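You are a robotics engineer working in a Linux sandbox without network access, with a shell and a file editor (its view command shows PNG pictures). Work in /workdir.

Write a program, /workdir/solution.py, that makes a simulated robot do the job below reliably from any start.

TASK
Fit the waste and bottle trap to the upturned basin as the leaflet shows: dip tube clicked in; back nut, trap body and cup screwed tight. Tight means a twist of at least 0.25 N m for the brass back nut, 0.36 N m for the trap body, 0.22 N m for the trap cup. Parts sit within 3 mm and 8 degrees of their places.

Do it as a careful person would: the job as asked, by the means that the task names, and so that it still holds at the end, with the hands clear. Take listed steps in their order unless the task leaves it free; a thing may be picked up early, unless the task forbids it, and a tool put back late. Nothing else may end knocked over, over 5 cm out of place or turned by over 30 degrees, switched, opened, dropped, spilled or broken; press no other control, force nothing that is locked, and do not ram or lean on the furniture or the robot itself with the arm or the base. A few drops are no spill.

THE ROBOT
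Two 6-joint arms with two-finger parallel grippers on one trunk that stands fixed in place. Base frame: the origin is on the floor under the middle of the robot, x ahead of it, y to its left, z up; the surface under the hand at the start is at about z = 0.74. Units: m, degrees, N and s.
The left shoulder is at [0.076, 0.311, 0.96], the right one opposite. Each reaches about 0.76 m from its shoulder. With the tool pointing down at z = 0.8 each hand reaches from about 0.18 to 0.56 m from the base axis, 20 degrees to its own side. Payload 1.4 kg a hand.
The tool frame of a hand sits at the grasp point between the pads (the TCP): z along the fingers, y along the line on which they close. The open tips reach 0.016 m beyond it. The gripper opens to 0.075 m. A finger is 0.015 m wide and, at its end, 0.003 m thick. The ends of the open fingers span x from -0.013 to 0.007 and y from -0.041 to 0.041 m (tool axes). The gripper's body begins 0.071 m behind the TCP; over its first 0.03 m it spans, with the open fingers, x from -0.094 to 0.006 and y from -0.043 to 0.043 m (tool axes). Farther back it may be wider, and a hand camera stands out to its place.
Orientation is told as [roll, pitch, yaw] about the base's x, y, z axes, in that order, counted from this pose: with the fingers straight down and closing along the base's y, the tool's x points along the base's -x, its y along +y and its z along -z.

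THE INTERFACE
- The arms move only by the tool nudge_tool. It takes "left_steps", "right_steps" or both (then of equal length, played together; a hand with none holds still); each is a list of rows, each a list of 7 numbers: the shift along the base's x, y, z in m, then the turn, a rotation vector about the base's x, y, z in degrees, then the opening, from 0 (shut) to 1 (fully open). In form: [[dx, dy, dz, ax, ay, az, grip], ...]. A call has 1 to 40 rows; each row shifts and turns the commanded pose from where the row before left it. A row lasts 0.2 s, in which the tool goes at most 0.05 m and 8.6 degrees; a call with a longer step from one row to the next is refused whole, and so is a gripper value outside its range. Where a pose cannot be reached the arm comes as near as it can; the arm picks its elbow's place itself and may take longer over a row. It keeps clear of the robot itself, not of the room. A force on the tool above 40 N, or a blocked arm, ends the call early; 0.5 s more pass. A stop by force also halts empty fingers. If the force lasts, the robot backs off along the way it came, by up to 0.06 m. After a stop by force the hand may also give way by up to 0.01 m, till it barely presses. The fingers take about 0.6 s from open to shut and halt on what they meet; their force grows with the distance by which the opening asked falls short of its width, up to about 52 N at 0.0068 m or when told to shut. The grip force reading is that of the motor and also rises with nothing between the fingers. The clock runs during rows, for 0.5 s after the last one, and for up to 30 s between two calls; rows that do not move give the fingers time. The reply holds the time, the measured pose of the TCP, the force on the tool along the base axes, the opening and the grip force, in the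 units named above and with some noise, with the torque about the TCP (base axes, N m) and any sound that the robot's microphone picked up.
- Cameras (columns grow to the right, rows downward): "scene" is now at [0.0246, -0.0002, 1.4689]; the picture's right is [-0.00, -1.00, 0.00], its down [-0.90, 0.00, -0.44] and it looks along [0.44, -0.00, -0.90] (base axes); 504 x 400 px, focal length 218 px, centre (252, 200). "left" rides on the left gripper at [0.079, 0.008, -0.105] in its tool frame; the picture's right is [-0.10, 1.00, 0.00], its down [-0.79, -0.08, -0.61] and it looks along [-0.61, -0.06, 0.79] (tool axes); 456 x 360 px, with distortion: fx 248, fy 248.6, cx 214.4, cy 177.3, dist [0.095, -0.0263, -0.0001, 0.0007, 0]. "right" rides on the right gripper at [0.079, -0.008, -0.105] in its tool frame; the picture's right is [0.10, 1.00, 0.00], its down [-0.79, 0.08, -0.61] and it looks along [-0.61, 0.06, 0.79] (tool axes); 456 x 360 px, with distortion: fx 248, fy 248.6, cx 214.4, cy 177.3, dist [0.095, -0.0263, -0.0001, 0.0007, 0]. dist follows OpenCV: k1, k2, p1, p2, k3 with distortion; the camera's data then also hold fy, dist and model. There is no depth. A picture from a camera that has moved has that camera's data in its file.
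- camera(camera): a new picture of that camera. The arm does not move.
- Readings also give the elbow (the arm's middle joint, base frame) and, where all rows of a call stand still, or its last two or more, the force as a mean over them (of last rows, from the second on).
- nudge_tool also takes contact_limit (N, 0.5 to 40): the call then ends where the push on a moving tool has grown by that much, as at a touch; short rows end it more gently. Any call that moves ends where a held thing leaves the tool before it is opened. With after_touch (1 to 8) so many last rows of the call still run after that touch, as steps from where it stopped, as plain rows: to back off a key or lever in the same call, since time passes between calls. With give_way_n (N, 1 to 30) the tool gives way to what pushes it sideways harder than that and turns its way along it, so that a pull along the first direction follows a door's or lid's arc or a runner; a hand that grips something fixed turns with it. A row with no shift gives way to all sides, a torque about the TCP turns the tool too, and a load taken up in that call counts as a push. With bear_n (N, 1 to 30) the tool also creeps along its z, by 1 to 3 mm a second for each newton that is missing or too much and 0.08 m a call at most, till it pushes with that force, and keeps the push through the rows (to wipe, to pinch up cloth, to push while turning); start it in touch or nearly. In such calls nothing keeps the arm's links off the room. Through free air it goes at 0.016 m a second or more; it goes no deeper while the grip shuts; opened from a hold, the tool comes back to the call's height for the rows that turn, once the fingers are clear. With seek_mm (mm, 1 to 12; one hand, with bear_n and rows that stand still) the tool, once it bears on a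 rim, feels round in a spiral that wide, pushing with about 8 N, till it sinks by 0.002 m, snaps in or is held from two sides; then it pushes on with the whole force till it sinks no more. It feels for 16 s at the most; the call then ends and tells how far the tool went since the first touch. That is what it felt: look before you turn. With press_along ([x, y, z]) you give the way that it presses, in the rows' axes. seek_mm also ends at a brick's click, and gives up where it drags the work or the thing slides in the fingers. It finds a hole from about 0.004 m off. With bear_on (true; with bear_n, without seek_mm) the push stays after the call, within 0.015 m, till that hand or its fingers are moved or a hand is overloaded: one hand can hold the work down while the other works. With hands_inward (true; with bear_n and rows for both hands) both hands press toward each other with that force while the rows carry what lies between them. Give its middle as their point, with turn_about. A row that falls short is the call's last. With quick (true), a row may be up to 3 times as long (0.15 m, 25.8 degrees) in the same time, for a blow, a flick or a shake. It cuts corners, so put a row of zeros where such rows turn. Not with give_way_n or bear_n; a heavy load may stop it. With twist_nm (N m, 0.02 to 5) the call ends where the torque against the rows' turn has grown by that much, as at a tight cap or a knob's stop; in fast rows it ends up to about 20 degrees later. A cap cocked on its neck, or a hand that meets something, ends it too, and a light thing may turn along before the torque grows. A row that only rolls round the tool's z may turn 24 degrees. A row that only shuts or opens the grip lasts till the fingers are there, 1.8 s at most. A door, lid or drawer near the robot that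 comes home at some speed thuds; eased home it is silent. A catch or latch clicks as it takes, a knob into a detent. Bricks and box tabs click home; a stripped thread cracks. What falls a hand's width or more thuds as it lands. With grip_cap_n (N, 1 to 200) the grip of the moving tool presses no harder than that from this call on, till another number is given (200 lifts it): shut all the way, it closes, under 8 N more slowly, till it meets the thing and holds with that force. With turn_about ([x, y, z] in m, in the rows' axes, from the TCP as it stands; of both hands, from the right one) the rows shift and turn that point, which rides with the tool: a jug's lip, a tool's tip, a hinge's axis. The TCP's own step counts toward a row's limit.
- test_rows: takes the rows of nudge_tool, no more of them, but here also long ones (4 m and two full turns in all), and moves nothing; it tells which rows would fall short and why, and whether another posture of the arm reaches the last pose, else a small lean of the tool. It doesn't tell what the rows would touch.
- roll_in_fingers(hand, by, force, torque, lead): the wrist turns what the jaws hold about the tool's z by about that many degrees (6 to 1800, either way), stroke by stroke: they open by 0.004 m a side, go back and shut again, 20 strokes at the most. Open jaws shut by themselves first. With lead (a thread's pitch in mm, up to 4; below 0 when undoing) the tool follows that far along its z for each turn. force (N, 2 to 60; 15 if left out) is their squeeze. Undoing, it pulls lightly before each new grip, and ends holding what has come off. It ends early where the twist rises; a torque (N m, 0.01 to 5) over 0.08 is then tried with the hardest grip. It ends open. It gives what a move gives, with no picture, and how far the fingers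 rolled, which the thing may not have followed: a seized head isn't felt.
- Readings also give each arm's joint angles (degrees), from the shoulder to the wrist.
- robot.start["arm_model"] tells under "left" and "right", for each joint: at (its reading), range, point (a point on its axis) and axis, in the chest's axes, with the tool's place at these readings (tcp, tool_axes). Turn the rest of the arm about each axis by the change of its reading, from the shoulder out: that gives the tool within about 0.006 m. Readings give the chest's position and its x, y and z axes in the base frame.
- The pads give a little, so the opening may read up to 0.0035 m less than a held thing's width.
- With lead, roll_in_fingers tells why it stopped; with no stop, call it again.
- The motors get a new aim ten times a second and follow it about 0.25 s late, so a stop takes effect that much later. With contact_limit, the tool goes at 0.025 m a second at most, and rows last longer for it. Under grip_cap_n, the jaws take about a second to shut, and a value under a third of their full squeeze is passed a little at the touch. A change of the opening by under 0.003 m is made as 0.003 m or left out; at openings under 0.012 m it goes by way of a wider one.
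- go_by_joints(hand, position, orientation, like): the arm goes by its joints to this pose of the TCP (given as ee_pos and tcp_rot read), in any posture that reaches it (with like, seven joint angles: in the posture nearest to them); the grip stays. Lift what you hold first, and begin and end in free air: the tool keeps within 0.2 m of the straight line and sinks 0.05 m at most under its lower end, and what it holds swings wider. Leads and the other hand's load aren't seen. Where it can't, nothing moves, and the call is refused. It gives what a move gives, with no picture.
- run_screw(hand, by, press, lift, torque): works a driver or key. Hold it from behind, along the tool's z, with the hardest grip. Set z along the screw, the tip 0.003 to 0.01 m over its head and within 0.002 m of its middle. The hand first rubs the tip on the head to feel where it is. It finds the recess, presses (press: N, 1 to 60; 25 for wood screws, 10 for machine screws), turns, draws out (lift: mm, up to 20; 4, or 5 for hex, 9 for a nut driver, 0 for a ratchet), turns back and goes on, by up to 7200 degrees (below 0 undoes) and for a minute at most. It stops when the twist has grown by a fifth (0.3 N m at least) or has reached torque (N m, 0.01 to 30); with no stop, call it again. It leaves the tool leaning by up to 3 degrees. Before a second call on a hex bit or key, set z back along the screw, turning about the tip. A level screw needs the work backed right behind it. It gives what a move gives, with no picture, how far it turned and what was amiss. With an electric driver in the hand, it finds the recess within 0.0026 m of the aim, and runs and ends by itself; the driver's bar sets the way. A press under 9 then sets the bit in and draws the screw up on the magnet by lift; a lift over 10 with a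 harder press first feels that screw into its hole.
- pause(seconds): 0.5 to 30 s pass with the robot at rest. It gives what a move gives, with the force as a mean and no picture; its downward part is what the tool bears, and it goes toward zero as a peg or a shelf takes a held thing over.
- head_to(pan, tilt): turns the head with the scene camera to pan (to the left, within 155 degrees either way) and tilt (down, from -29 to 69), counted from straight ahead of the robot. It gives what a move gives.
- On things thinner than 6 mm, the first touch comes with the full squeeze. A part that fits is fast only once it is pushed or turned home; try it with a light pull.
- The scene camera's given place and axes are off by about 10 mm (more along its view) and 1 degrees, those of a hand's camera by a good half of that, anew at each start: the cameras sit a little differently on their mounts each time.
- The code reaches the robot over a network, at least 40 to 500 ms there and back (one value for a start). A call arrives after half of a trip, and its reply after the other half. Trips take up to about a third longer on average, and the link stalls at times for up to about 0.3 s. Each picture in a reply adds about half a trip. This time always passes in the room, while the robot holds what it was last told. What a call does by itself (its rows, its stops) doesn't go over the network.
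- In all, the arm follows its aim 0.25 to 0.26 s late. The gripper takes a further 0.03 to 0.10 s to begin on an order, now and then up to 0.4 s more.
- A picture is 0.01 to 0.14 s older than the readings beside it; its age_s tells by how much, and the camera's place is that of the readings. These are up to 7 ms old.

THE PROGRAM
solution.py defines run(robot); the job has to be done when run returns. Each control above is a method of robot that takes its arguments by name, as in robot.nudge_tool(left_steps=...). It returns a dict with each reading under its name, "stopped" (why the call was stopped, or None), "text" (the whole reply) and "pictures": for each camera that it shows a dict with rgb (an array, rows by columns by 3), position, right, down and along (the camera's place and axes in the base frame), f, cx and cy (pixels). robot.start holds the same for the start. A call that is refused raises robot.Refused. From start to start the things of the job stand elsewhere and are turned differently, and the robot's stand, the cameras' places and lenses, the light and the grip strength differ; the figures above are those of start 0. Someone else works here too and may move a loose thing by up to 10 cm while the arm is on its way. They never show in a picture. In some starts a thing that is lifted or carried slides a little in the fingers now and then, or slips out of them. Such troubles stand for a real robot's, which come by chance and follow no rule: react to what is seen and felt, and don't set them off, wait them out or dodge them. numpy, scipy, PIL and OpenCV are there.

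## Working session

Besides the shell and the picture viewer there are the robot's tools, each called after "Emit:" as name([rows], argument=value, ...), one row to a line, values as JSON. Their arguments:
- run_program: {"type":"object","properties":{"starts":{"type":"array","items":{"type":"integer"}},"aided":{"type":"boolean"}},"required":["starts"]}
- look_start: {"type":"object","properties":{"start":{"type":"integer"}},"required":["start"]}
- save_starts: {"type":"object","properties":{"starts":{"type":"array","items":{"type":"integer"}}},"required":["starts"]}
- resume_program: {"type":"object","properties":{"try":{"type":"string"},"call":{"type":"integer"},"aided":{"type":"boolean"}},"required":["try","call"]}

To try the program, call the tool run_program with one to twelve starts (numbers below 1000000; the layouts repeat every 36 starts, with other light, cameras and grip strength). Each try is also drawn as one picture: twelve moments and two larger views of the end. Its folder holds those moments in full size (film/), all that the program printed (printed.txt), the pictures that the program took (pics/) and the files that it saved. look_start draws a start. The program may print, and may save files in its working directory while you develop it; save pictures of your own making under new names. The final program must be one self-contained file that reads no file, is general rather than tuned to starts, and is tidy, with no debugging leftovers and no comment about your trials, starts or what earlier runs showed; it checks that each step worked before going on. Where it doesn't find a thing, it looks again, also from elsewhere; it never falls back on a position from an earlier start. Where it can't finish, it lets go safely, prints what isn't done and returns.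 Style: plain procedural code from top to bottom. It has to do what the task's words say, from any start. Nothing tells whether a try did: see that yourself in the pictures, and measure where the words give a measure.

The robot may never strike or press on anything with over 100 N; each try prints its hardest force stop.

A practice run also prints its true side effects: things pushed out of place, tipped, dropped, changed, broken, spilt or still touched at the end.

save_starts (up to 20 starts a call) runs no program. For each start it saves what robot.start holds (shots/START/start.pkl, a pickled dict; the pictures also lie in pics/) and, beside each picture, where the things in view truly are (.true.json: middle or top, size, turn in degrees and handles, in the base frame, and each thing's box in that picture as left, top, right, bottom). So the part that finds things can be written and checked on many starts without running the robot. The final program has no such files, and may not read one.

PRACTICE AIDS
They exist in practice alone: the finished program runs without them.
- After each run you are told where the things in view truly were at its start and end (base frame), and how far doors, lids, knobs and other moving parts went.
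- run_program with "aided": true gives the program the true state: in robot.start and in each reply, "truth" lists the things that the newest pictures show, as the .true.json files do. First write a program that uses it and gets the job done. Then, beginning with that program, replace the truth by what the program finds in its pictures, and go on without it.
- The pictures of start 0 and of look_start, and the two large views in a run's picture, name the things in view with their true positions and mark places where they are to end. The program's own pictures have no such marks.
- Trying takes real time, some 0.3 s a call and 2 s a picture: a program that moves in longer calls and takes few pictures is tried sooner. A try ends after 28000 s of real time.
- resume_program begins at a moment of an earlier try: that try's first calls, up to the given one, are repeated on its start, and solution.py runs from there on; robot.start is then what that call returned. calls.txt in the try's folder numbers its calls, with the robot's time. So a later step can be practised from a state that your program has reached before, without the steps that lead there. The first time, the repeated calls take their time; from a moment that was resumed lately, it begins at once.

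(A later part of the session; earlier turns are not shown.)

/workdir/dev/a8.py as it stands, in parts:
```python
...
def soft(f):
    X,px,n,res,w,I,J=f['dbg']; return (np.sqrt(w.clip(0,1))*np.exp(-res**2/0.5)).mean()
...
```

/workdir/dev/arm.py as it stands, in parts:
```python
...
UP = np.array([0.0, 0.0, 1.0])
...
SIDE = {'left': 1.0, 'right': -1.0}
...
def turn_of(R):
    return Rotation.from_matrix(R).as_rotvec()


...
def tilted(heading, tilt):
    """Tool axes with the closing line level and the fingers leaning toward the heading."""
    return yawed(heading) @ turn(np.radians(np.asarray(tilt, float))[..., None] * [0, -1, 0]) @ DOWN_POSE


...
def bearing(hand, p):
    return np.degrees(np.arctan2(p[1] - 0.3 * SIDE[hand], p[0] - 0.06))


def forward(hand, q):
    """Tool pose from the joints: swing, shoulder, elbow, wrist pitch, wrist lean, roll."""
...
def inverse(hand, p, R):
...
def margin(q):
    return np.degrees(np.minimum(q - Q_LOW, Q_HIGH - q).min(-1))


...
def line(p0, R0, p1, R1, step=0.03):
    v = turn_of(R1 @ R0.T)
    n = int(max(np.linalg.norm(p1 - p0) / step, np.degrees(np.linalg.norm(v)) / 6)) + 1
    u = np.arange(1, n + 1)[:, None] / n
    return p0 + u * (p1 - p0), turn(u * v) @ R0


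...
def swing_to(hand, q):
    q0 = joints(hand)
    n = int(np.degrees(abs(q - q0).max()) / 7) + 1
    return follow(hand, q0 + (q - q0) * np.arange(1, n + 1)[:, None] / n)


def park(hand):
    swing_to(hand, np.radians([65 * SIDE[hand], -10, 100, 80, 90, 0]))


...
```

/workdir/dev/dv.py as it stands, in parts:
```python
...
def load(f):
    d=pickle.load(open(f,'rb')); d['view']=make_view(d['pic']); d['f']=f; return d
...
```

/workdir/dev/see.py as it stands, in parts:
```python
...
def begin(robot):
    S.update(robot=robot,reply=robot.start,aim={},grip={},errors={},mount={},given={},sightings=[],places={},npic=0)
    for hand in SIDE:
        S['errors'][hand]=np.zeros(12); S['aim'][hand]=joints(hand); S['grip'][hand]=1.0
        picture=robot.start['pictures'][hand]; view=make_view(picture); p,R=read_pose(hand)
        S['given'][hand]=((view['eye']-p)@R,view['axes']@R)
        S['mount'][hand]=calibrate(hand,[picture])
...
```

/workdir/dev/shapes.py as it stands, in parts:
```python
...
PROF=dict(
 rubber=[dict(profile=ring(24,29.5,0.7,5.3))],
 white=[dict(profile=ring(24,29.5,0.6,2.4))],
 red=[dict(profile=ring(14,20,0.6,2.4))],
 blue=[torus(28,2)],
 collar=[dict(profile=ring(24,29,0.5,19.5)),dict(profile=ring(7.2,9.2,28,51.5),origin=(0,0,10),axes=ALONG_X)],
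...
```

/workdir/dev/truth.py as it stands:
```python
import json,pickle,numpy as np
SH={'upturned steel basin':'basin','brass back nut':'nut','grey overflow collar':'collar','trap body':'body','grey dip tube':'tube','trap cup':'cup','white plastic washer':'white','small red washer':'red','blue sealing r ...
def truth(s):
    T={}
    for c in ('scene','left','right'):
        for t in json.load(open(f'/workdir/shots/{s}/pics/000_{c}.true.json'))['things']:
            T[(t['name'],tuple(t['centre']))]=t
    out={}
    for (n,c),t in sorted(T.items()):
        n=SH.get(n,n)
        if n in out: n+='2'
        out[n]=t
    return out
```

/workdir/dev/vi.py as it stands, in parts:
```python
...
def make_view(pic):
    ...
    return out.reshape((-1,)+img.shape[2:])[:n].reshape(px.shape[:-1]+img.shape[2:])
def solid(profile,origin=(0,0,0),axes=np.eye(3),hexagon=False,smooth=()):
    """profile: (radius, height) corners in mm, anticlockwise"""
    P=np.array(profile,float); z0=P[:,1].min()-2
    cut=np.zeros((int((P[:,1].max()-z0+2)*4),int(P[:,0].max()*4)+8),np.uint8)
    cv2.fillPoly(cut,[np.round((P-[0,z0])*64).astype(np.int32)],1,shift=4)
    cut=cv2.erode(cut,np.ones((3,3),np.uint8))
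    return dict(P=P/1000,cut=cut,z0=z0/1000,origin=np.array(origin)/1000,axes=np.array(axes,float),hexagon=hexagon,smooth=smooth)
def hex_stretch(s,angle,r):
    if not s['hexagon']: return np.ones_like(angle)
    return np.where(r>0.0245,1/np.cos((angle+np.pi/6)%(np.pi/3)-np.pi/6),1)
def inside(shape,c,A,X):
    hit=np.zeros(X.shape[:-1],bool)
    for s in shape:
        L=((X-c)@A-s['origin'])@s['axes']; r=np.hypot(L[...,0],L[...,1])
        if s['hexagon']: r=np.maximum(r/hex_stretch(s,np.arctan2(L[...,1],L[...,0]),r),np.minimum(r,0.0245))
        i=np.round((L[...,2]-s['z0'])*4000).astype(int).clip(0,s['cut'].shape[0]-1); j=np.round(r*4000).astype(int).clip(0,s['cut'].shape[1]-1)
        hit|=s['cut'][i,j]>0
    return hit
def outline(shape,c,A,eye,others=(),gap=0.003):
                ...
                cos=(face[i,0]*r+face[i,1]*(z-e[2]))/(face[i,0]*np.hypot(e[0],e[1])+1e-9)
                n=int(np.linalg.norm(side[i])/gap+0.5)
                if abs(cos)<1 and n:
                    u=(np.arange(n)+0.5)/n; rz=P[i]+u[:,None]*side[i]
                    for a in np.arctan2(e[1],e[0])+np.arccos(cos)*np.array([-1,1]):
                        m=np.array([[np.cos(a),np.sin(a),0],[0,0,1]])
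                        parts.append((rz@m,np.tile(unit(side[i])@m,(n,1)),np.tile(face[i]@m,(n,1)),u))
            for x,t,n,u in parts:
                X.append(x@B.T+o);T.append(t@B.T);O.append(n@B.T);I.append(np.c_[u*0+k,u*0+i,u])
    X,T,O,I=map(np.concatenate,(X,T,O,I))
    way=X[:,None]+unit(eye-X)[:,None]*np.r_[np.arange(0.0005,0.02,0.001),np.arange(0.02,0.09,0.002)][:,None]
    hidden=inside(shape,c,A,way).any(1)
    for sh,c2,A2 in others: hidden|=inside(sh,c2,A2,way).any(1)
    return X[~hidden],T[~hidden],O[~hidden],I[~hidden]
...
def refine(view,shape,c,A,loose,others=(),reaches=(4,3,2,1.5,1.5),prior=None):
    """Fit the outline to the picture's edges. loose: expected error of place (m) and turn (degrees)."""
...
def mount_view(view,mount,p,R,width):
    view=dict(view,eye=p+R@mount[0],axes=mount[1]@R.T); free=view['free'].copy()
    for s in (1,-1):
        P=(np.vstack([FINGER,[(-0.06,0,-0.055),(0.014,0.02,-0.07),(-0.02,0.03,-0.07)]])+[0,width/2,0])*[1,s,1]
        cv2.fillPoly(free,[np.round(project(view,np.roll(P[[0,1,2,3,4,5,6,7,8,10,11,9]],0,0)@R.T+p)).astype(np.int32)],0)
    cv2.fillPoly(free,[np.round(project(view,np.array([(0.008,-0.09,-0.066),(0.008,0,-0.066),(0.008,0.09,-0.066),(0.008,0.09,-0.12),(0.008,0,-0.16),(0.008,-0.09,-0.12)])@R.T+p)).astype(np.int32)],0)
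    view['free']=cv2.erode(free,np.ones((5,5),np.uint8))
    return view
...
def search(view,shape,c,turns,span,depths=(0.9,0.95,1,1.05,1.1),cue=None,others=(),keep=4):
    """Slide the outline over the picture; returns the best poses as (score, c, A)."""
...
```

Emit:
run_program(starts=[9], aided=true)

```text
start 9: the program ran to its end; ended at 288 s after 154 calls; force stops 0; side effects: none; picture: runs/018_start9/film.png
truly, at the start (base frame, m): upturned steel basin middle [0.43, 0.09, 0.806], turned -90.0 degrees; thick rubber washer middle [0.361, 0.51, 0.757], turned -112.0 degrees; grey overflow collar middle [0.231, -0.063, 0.75], turned -73.0 degrees; thick rubber washer middle [0.294, 0.343, 0.757], turned -112.0 degrees; white plastic washer middle [0.328, 0.427, 0.755], turned -112.0 degrees; small red washer middle [0.394, 0.346, 0.755], turned -112.0 degrees; blue sealing ring middle [0.432, 0.439, 0.756], turned -112.0 degrees; brass back nut middle [0.305, -0.263, 0.745], turned -67.0 degrees; trap body middle [0.441, -0.166, 0.766], turned -44.0 degrees; grey dip tube middle [0.583, -0.237, 0.756], turned 93.0 degrees; trap cup middle [0.639, -0.027, 0.764], turned 130.0 degrees; washer board middle [0.37, 0.41, 0.747], turned -112.0 degrees
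truly, at the end (base frame, m): upturned steel basin middle [0.43, 0.09, 0.806], turned -90.0 degrees; thick rubber washer middle [0.368, 0.519, 0.754], turned -98.0 degrees; grey overflow collar middle [0.231, -0.063, 0.75], turned -73.0 degrees; thick rubber washer middle [0.279, 0.352, 0.757], turned -113.0 degrees; white plastic washer middle [0.317, 0.434, 0.755], turned -114.0 degrees; small red washer middle [0.402, 0.343, 0.753], turned -111.0 degrees; blue sealing ring middle [0.436, 0.442, 0.755], turned -99.0 degrees; brass back nut middle [0.305, -0.263, 0.745], turned -67.0 degrees; trap body middle [0.441, -0.166, 0.766], turned -44.0 degrees; grey dip tube middle [0.583, -0.237, 0.756], turned 93.0 degrees; trap cup middle [0.639, -0.027, 0.764], turned 130.0 degrees; washer board middle [0.357, 0.416, 0.747], turned -113.0 degrees; blue taped plastic pipe middle [0.368, -0.515, 0.792], turned -90.0 degrees; red taped copper pipe middle [0.368, -0.565, 0.792], turned -90.0 degrees; trap leaflet middle [0.748, 0.273, 0.873], turned -87.0 degrees; grey blanking plug middle [0.368, -0.615, 0.769], turned -90.0 degrees
```

```bash
cd /workdir; grep -v sight runs/018_start9/log.txt | cut -c1-170 | head -30; python dev/show.py 018 6 1.6 95 6 11 16 21 26 31
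```

```text
rubber d 3 0.7659 2.5 (0.0562, 1.1) [(0.018, 0.769, 1), (0.018, 0.757, 0), (0.018, 0.757, 0), (0.019, 0.757, 0)] 9
rubber d 12 0.7658 2.0 (0.046, 2.0) [(0.015, 0.772, 0), (0.015, 0.772, 0), (0.015, 0.773, 0), (0.017, 0.774, 1)] 14
rubber w 0 0.767 2.7 (0.0062, 14.0) [(0.017, 0.775, 3), (0.017, 0.776, 3), (0.017, 0.776, 3), (0.018, 0.777, 3)] 19
blue w 0 0.7653 3.1 (0.0051, 13.8) [(0.012, 0.77, 1), (0.012, 0.77, 1), (0.012, 0.771, 2), (0.014, 0.772, 2)] 24
red d 3 0.765 2.9 (0.0371, 1.1) [(0.018, 0.758, 0), (0.019, 0.755, 0), (0.019, 0.755, 0), (0.02, 0.755, 0)] 29
red w 0 0.7643 3.6 (0.0269, 10.9) [(0.015, 0.767, 16), (0.015, 0.768, 16), (0.016, 0.768, 16), (0.017, 0.769, 16)] 34
```

View /workdir/dev/z.png

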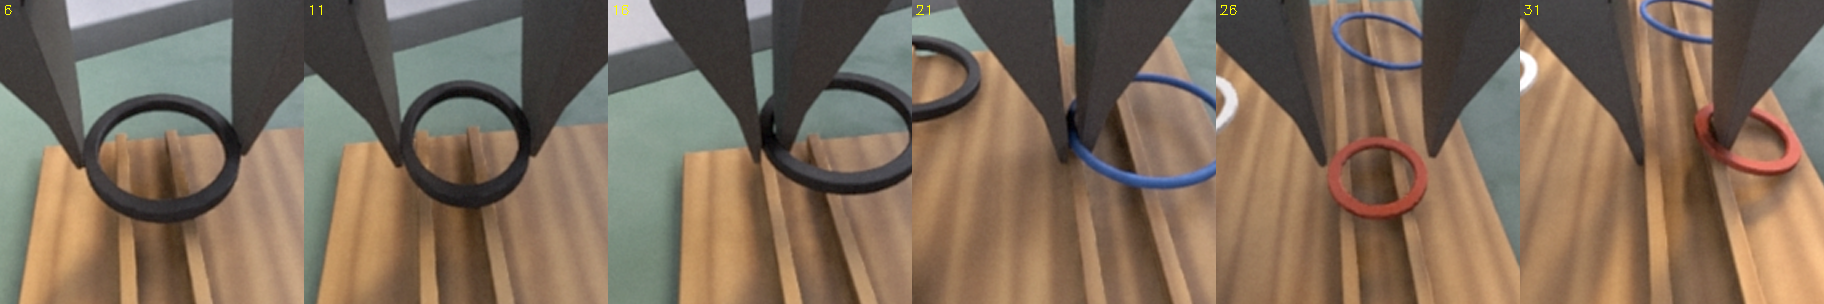

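```bash
cd /workdir
python - <<'E'
import sys; sys.path.insert(0,'dev')
from truth import *; import cv2
ims=[]
for s in range(36):
    T=truth(s); im=np.full((240,330,3),255,np.uint8); P=lambda x,y:(int(165-y*210),int(225-x*250*.84))
    for n,t in T.items():
        x,y,z=t['centre'];a,b,h=t['size'];yaw=np.radians(t['yaw'] if 'yaw' in t else t.get('turn',0));c,sn=np.cos(yaw),np.sin(yaw)
        col={'body':(0,0,255),'tube':(255,0,0),'cup':(0,160,0),'nut':(0,170,220),'collar':(200,0,200)}.get(n,(0,0,0) if n.rstrip('2') in SH.values() else (150,150,150))
        if n.rstrip('2') in('basin','rubber','white','red','blue','cup','nut'): cv2.circle(im,P(x,y),int(a/2*210),col,1)
        else: cv2.polylines(im,[np.array([P(x+c*u*a/2-sn*v*b/2,y+sn*u*a/2+c*v*b/2) for u,v in((1,1),(1,-1),(-1,-1),(-1,1))])],True,col,1)
    for y in(.3,-.3): cv2.circle(im,P(.06,y),3,(0,0,0),-1)
    cv2.putText(im,str(s),(150,225),0,.6,(0,0,0),1); ims.append(im[30:])
    if s==0: print({n:(t['centre'],t['size']) for n,t in T.items() if n.rstrip('2') not in SH.values() and 'pipe' not in n or 'stand' in n or 'leaf' in n})
cv2.imwrite('dev/z.png',np.vstack([np.hstack(ims[i:i+6]) for i in range(0,36,6)]))
E
```

```text
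{}
```

View /workdir/dev/z.png

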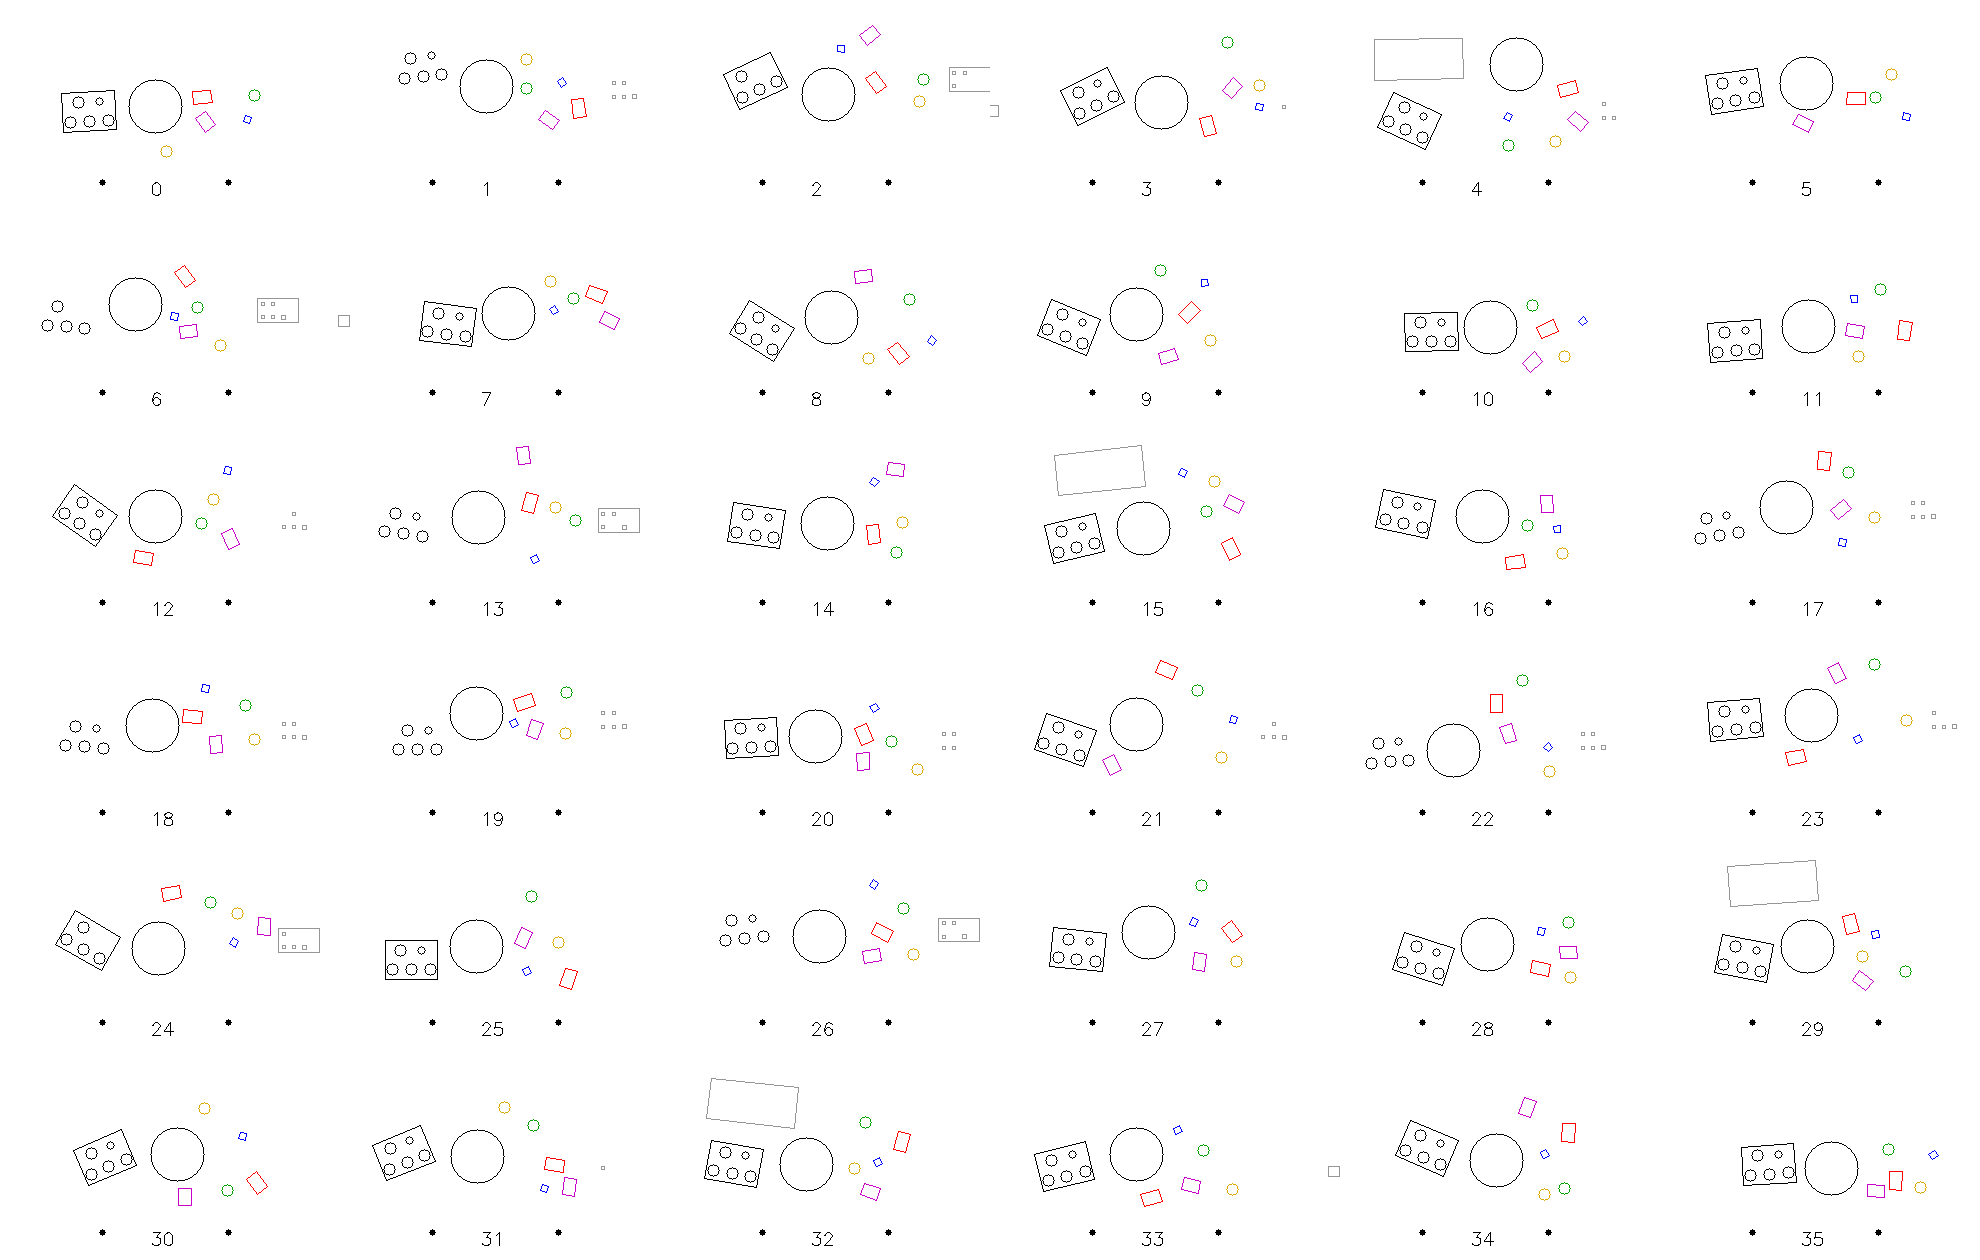

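```bash
cd /workdir; cat > solution.py <<'E'
import sys; sys.path.insert(0,'/workdir/dev')
from e1 import *
def run(robot):
    begin(robot); rng=np.random.default_rng(0); out=[]
    for h in SIDE:
        park(OTHER[h]); swing_to(h,np.radians([-10*SIDE[h],25,95,65,90,0])); q0=S['aim'][h]; n=0
        while n<450:
            p=np.array([rng.uniform(.15,.42),rng.uniform(-.2,.6)*SIDE[h],rng.choice([0.76,0.76,0.8,0.9,1.0])]); R=tilted(bearing(h,p)+rng.uniform(-115,115),rng.uniform(-50,55)); q=inverse(h,p,R)
            if margin(q)<3: continue
            qs=q0+(q-q0)*np.linspace(0,1,25)[:,None]; P,RR=forward(h,qs); n+=1
            rows=np.c_[np.diff(P,axis=0),np.degrees(turn_of(RR[1:]@RR[:-1].transpose(0,2,1))),np.ones(24)]
            r=robot.test_rows(**{h+'_steps':rows.tolist()}); out.append((h,qs,r['text']))
    pickle.dump(out,open('tests.pkl','wb')); say(list(r))
E
```

```text
(no output)
```

Emit:
run_program(starts=[9])

```text
start 9: the program ran to its end; ended at 198 s after 904 calls; force stops 0; side effects: none; picture: runs/019_start9/film.png
truly, at the start (base frame, m): upturned steel basin middle [0.43, 0.09, 0.806], turned -90.0 degrees; thick rubber washer middle [0.361, 0.51, 0.757], turned -112.0 degrees; grey overflow collar middle [0.231, -0.063, 0.75], turned -73.0 degrees; thick rubber washer middle [0.294, 0.343, 0.757], turned -112.0 degrees; white plastic washer middle [0.328, 0.427, 0.755], turned -112.0 degrees; small red washer middle [0.394, 0.346, 0.755], turned -112.0 degrees; blue sealing ring middle [0.432, 0.439, 0.756], turned -112.0 degrees; brass back nut middle [0.305, -0.263, 0.745], turned -67.0 degrees; trap body middle [0.441, -0.166, 0.766], turned -44.0 degrees; grey dip tube middle [0.583, -0.237, 0.756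], turned 93.0 degrees; trap cup middle [0.639, -0.027, 0.764], turned 130.0 degrees; washer board middle [0.37, 0.41, 0.747], turned -112.0 degrees
truly, at the end (base frame, m): upturned steel basin middle [0.43, 0.09, 0.806], turned -90.0 degrees; thick rubber washer middle [0.361, 0.51, 0.757], turned -112.0 degrees; grey overflow collar middle [0.231, -0.063, 0.75], turned -73.0 degrees; thick rubber washer middle [0.294, 0.343, 0.757], turned -112.0 degrees; white plastic washer middle [0.328, 0.427, 0.755], turned -112.0 degrees; small red washer middle [0.394, 0.346, 0.755], turned -112.0 degrees; blue sealing ring middle [0.432, 0.439, 0.756], turned -112.0 degrees; brass back nut middle [0.305, -0.263, 0.745], turned -67.0 degrees; trap body middle [0.441, -0.166, 0.766], turned -44.0 degrees; grey dip tube middle [0.583, -0.237, 0.756], turned 93.0 degrees; trap cup middle [0.639, -0.027, 0.764], turned 130.0 degrees; blue taped plastic pipe middle [0.368, -0.515, 0.792], turned -90.0 degrees; long copper pipe middle [0.432, -0.515, 0.804], turned -90.0 degrees; pipe stand middle [0.4, -0.59, 0.753], turned -90.0 degrees; washer board middle [0.37, 0.41, 0.747], turned -112.0 degrees
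```

```bash
cd /workdir; head -3 runs/019_start9/log.txt | cut -c1-200; python - <<'E'
import pickle,collections,re
O=pickle.load(open('runs/019_start9/tests.pkl','rb'))
c=collections.Counter(re.sub(r'[-\d.]+','#',t)[:150] for h,q,t in O)
for k,v in c.most_common(5): print(v,k)
print([t for h,q,t in O if 'body' in t][0][:600])
E
```

```text
['stopped', 'text', 'every row is in reach', 'pictures']
737 every row is in reach
20 right hand would fall short: row # (row #: the arm would meet the robot's body; short by # m and # degrees; no clear posture reaches the last pose fro
14 left hand would fall short: row #, #, #, # (row #: the arm would meet the robot's body; short by # m and # degrees; no clear posture reaches the last 
14 right hand would fall short: row #, #, # (row #: the arm would meet the robot's body; short by # m and # degrees; no clear posture reaches the last po
14 right hand would fall short: row #, #, #, # (row #: the arm would meet the robot's body; short by # m and # degrees; no clear posture reaches the last
left hand would fall short: row 17, 18, 19, 20, 21, 22, 23, 24 (row 17: the arm would meet the robot's body; short by 0.009 m and 5.0 degrees; no clear posture reaches the last pose from here)
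```

```bash
cd /workdir; cat > dev/a14.py <<'E'
import sys; sys.path.insert(0,'dev')
from arm import *; import pickle,re
O=pickle.load(open('runs/019_start9/tests.pkl','rb'));Q=[];Y=[];H=[]
for h,qs,t in O:
    m=re.search(r'\(row (\d+): ([^;]*)',t)
    k=int(m.group(1)) if m else 25
    if m and 'body' not in m.group(2): print(m.group(2)); k=k; 
    for i in range(max(1,k-8),k): Q.append(qs[i]);Y.append(0);H.append(h)
    if m and 'body' in m.group(2): Q.append(qs[k]);Y.append(1);H.append(h)
Y=np.array(Y);PR=[forward(h,q) for h,q in zip(H,Q)];P=np.array([p for p,R in PR]);R=np.array([R for p,R in PR]);sg=np.array([SIDE[h] for h in H])
pts=dict(cam=[0.085,0,-0.115],tcp=[0,0,0],body=[-0.044,0,-0.1],wrist=[-0.044,0,-0.166])
im=np.full((800,1600,3),255,np.uint8)
for j,(n,x) in enumerate(pts.items()):
    X=P+R@np.array(x);X[:,1]*=sg
    for y in(0,1):
      for x in X[Y==y]:
        col=(0,0,255) if y else (200,200,200)
        cv2.circle(im,(int(j*400+x[0]*900),int(400-(x[1]+.2)*500)),1+y,col,-1);cv2.circle(im,(int(j*400+x[0]*900),int(800-(x[2]-.7)*900)),1+y,col,-1)
    for x in(.1,.2,.3): cv2.line(im,(int(j*400+x*900),0),(int(j*400+x*900),800),(255,200,200))
    cv2.putText(im,n,(j*400+5,20),0,.6,0)
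cv2.imwrite('dev/z.png',im);pickle.dump((P,R,sg,Y,np.array(Q)),open('dev/body.pkl','wb'))
E
python dev/a14.py | sort | uniq -c
```

```text
(no output)
```

View /workdir/dev/z.png

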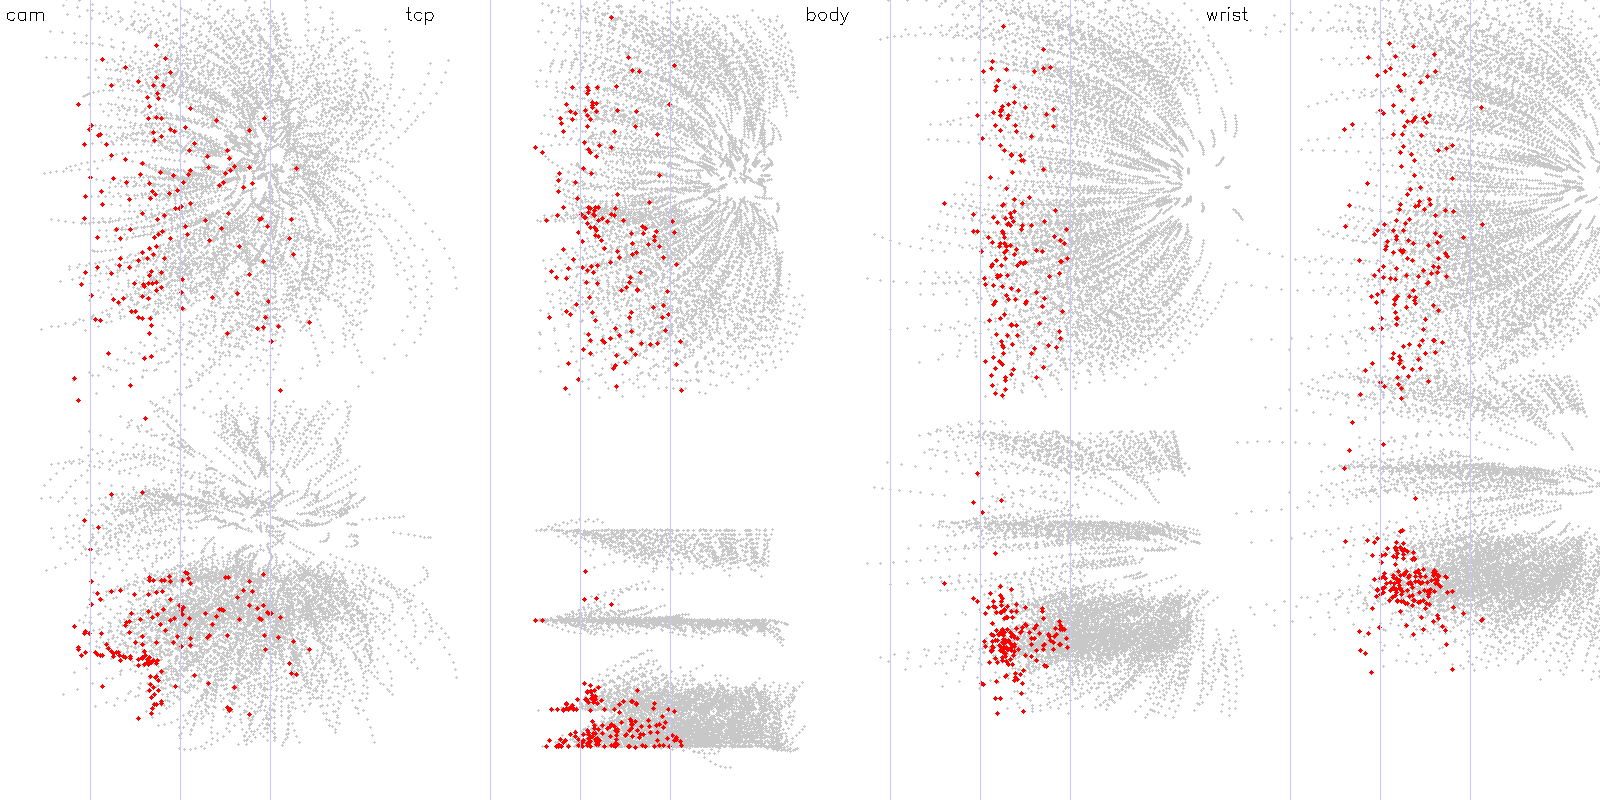

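```bash
cd /workdir; cat > dev/a15.py <<'E'
import sys; sys.path.insert(0,'dev')
from arm import *; import pickle
P,R,sg,Y,Q=pickle.load(open('dev/body.pkl','rb'))
def gap(u):
    x0,z0=u[:2];g=[]
    for x,y,z,r in u[2:].reshape(-1,4):
        for s in(1,-1):
            X=P+R@np.array([x,y*s,z]); d=np.c_[X[:,0]-x0,X[:,2]-z0]
            g.append(np.linalg.norm(d.clip(0),axis=1)+d.max(1).clip(None,0)-r)
    return np.min(g,0)
def res(u):
    g=gap(u);return np.r_[np.where(Y==1,(g+.002).clip(0)*3,(-g).clip(0))*1e3,(u-u0)*30]
u0=np.array([.13,.8, .085,0,-.115,.04, -.044,.02,-.1,.06, 0,.035,0,.03])
u=least_squares(res,u0,loss='soft_l1').x;g=gap(u);print(u.round(3))
print('hit gaps',np.sort(g[Y==1])[-16:].round(3),'free gaps',np.percentile(g[Y==0],[0,.1,1]).round(3))
for i in np.argsort(-g*(Y==1))[:10]: print(P[i].round(2),np.degrees(Q[i]).round(),(P[i]+R[i]@[.085,0,-.115]).round(2))
E
python dev/a15.py
```

```text
[ 0.225  0.931  0.09   0.003 -0.124 -0.06  -0.043  0.054 -0.114 -0.046 -0.007  0.027 -0.015 -0.032]
hit gaps [0.011 0.012 0.014 0.015 0.017 0.021 0.023 0.026 0.026 0.028 0.029 0.036 0.038 0.039 0.041 0.071] free gaps [-0.062 -0.046 -0.013]
[0.21 0.38 0.95] [ 25. -45. 140.  55.  86.  -4.] [0.09 0.31 1.01]
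[ 0.22 -0.38  0.92] [-27. -31. 140.  51.  88.  -2.] [ 0.11 -0.33  1.  ]
[0.2  0.16 0.92] [-46. -36. 145.  41.  85.  -6.] [0.1  0.24 0.98]
[0.26 0.02 0.82] [-65.  32. 103.  48.  80.  57.] [0.29 0.08 0.95]
[0.24 0.3  0.92] [ 22. -51. 154.  43. 119.  29.] [0.1  0.35 0.94]
[0.23 0.08 0.78] [ 65.  48.  82.  58.  74. -95.] [0.34 0.05 0.87]
[0.31 0.18 0.76] [  76.   69.   61.   41.  126. -103.] [0.31 0.18 0.9 ]
[ 0.24 -0.18  0.76] [  29.   16.  143.   30.   71. -109.] [ 0.33 -0.26  0.84]
[0.25 0.16 0.81] [-50.  14. 134.  36.  84.  59.] [0.27 0.23 0.93]
[ 0.25 -0.03  0.76] [ 54.  30. 121.  26.  77. -73.] [ 0.32 -0.12  0.85]
```

```bash
cd /workdir; python - <<'E'
s=open('dev/vi.py').read()
s=s.replace("def solid(profile,origin=(0,0,0),axes=np.eye(3),hexagon=False,smooth=()):","def solid(profile,origin=(0,0,0),axes=np.eye(3),hexagon=False,smooth=(),oval=(1,1)):")
s=s.replace("    cut=cv2.erode(cut,np.ones((3,3),np.uint8))\n","""    cut=cv2.erode(cut,np.ones((3,3),np.uint8))
    air=np.ones((int(np.ptp(P[:,1]))*2+201,int(P[:,0].max())*2+101),np.uint8)
    cv2.fillPoly(air,[np.round((P-[0,z0-48])*32).astype(np.int32)],0,shift=4)
    air=(cv2.distanceTransform(air,cv2.DIST_L2,5)-cv2.distanceTransform(1-air,cv2.DIST_L2,5))/2000
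""")
s=s.replace("hexagon=hexagon,smooth=smooth)","hexagon=hexagon,smooth=smooth,air=air,oval=np.r_[oval,1])")
s=s.replace("L=((X-c)@A-s['origin'])@s['axes']; r=np.hypot","L=((X-c)@A-s['origin'])@s['axes']/s['oval']; r=np.hypot")
s=s.replace("X.append(x@B.T+o);T.append(t@B.T)","X.append(x*s['oval']@B.T+o);T.append(t*s['oval']@B.T)")
s+='''
def distance(shape,c,A,X):
    """Distance of points from a shape, exact up to 5 cm."""
    gap=np.full(X.shape[:-1],0.05)
    for s in shape:
        L=((X-c)@A-s['origin'])@s['axes']; r=np.hypot(L[...,0],L[...,1])
        i=((L[...,2]-s['z0']+0.04825)*2000).astype(int).clip(0,s['air'].shape[0]-1); j=(r*2000+0.5).astype(int).clip(0,s['air'].shape[1]-1)
        gap=np.minimum(gap,s['air'][i,j])
    return gap
'''
open('dev/vi.py','w').write(s)
E
cat > dev/a16.py <<'E'
import sys; sys.path.insert(0,'dev')
from see import *; from a8 import soft
def getv(run,n):
    d=pickle.load(open(f'runs/{run}/v%03d.pkl'%n,'rb'));return mount_view(make_view(d['pic']),d['mount'],d['p'],d['R'],d['width']),d
if __name__=='__main__':
  for run,n in(('018_start9',12),('018_start9',14),('015_start0',14)):
    v,d=getv(run,n);R=d['R'];A=np.c_[np.cross(R[:,1],UP),R[:,1],UP];A=Rotation.from_matrix(A).as_matrix();res=[]
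    for sy in np.arange(.74,.95,.02):
      for sx in (1,1.04,1.08,1.12,1.16,1.2):
        sh=[solid(**dict(PROF['rubber'][0],oval=(sx,sy)))];c=d['p']+R@[0,0,.012]
        s,c,A1=search(v,sh,c,[A],0.008,(0.97,1,1.03),-v['warm'])[0];f=refine(v,sh,c,A,(0.01,1))
        res.append((round(soft(f),2),sx,round(sy,2),((f['c']-d['p'])@R*1e3).round(1)))
    res.sort(key=lambda r:-r[0]);print(d['width'],[(float(a),b,float(c),e) for a,b,c,e in res[:3]])
E
python dev/a16.py
```

```text
0.0456 [(0.48, 1.04, 0.82, array([-4.1, -0.5, 15.5])), (0.46, 1.08, 0.82, array([-4.9, -0.6, 16.5])), (0.45, 1, 0.8, array([-1.7, -0.2, 12.2]))]
0.0456 [(0.47, 1.04, 0.82, array([-4. , -0.5, 15.3])), (0.45, 1.04, 0.8, array([-2.4, -0.3, 13. ])), (0.45, 1.08, 0.82, array([-4.8, -0.6, 16.3]))]
0.0513 [(0.48, 1, 0.84, array([ 5.4,  0.1, 10.9])), (0.47, 1, 0.86, array([ 4.,  0., 13.])), (0.46, 1.04, 0.86, array([ 3.1, -0. , 14.1]))]
```

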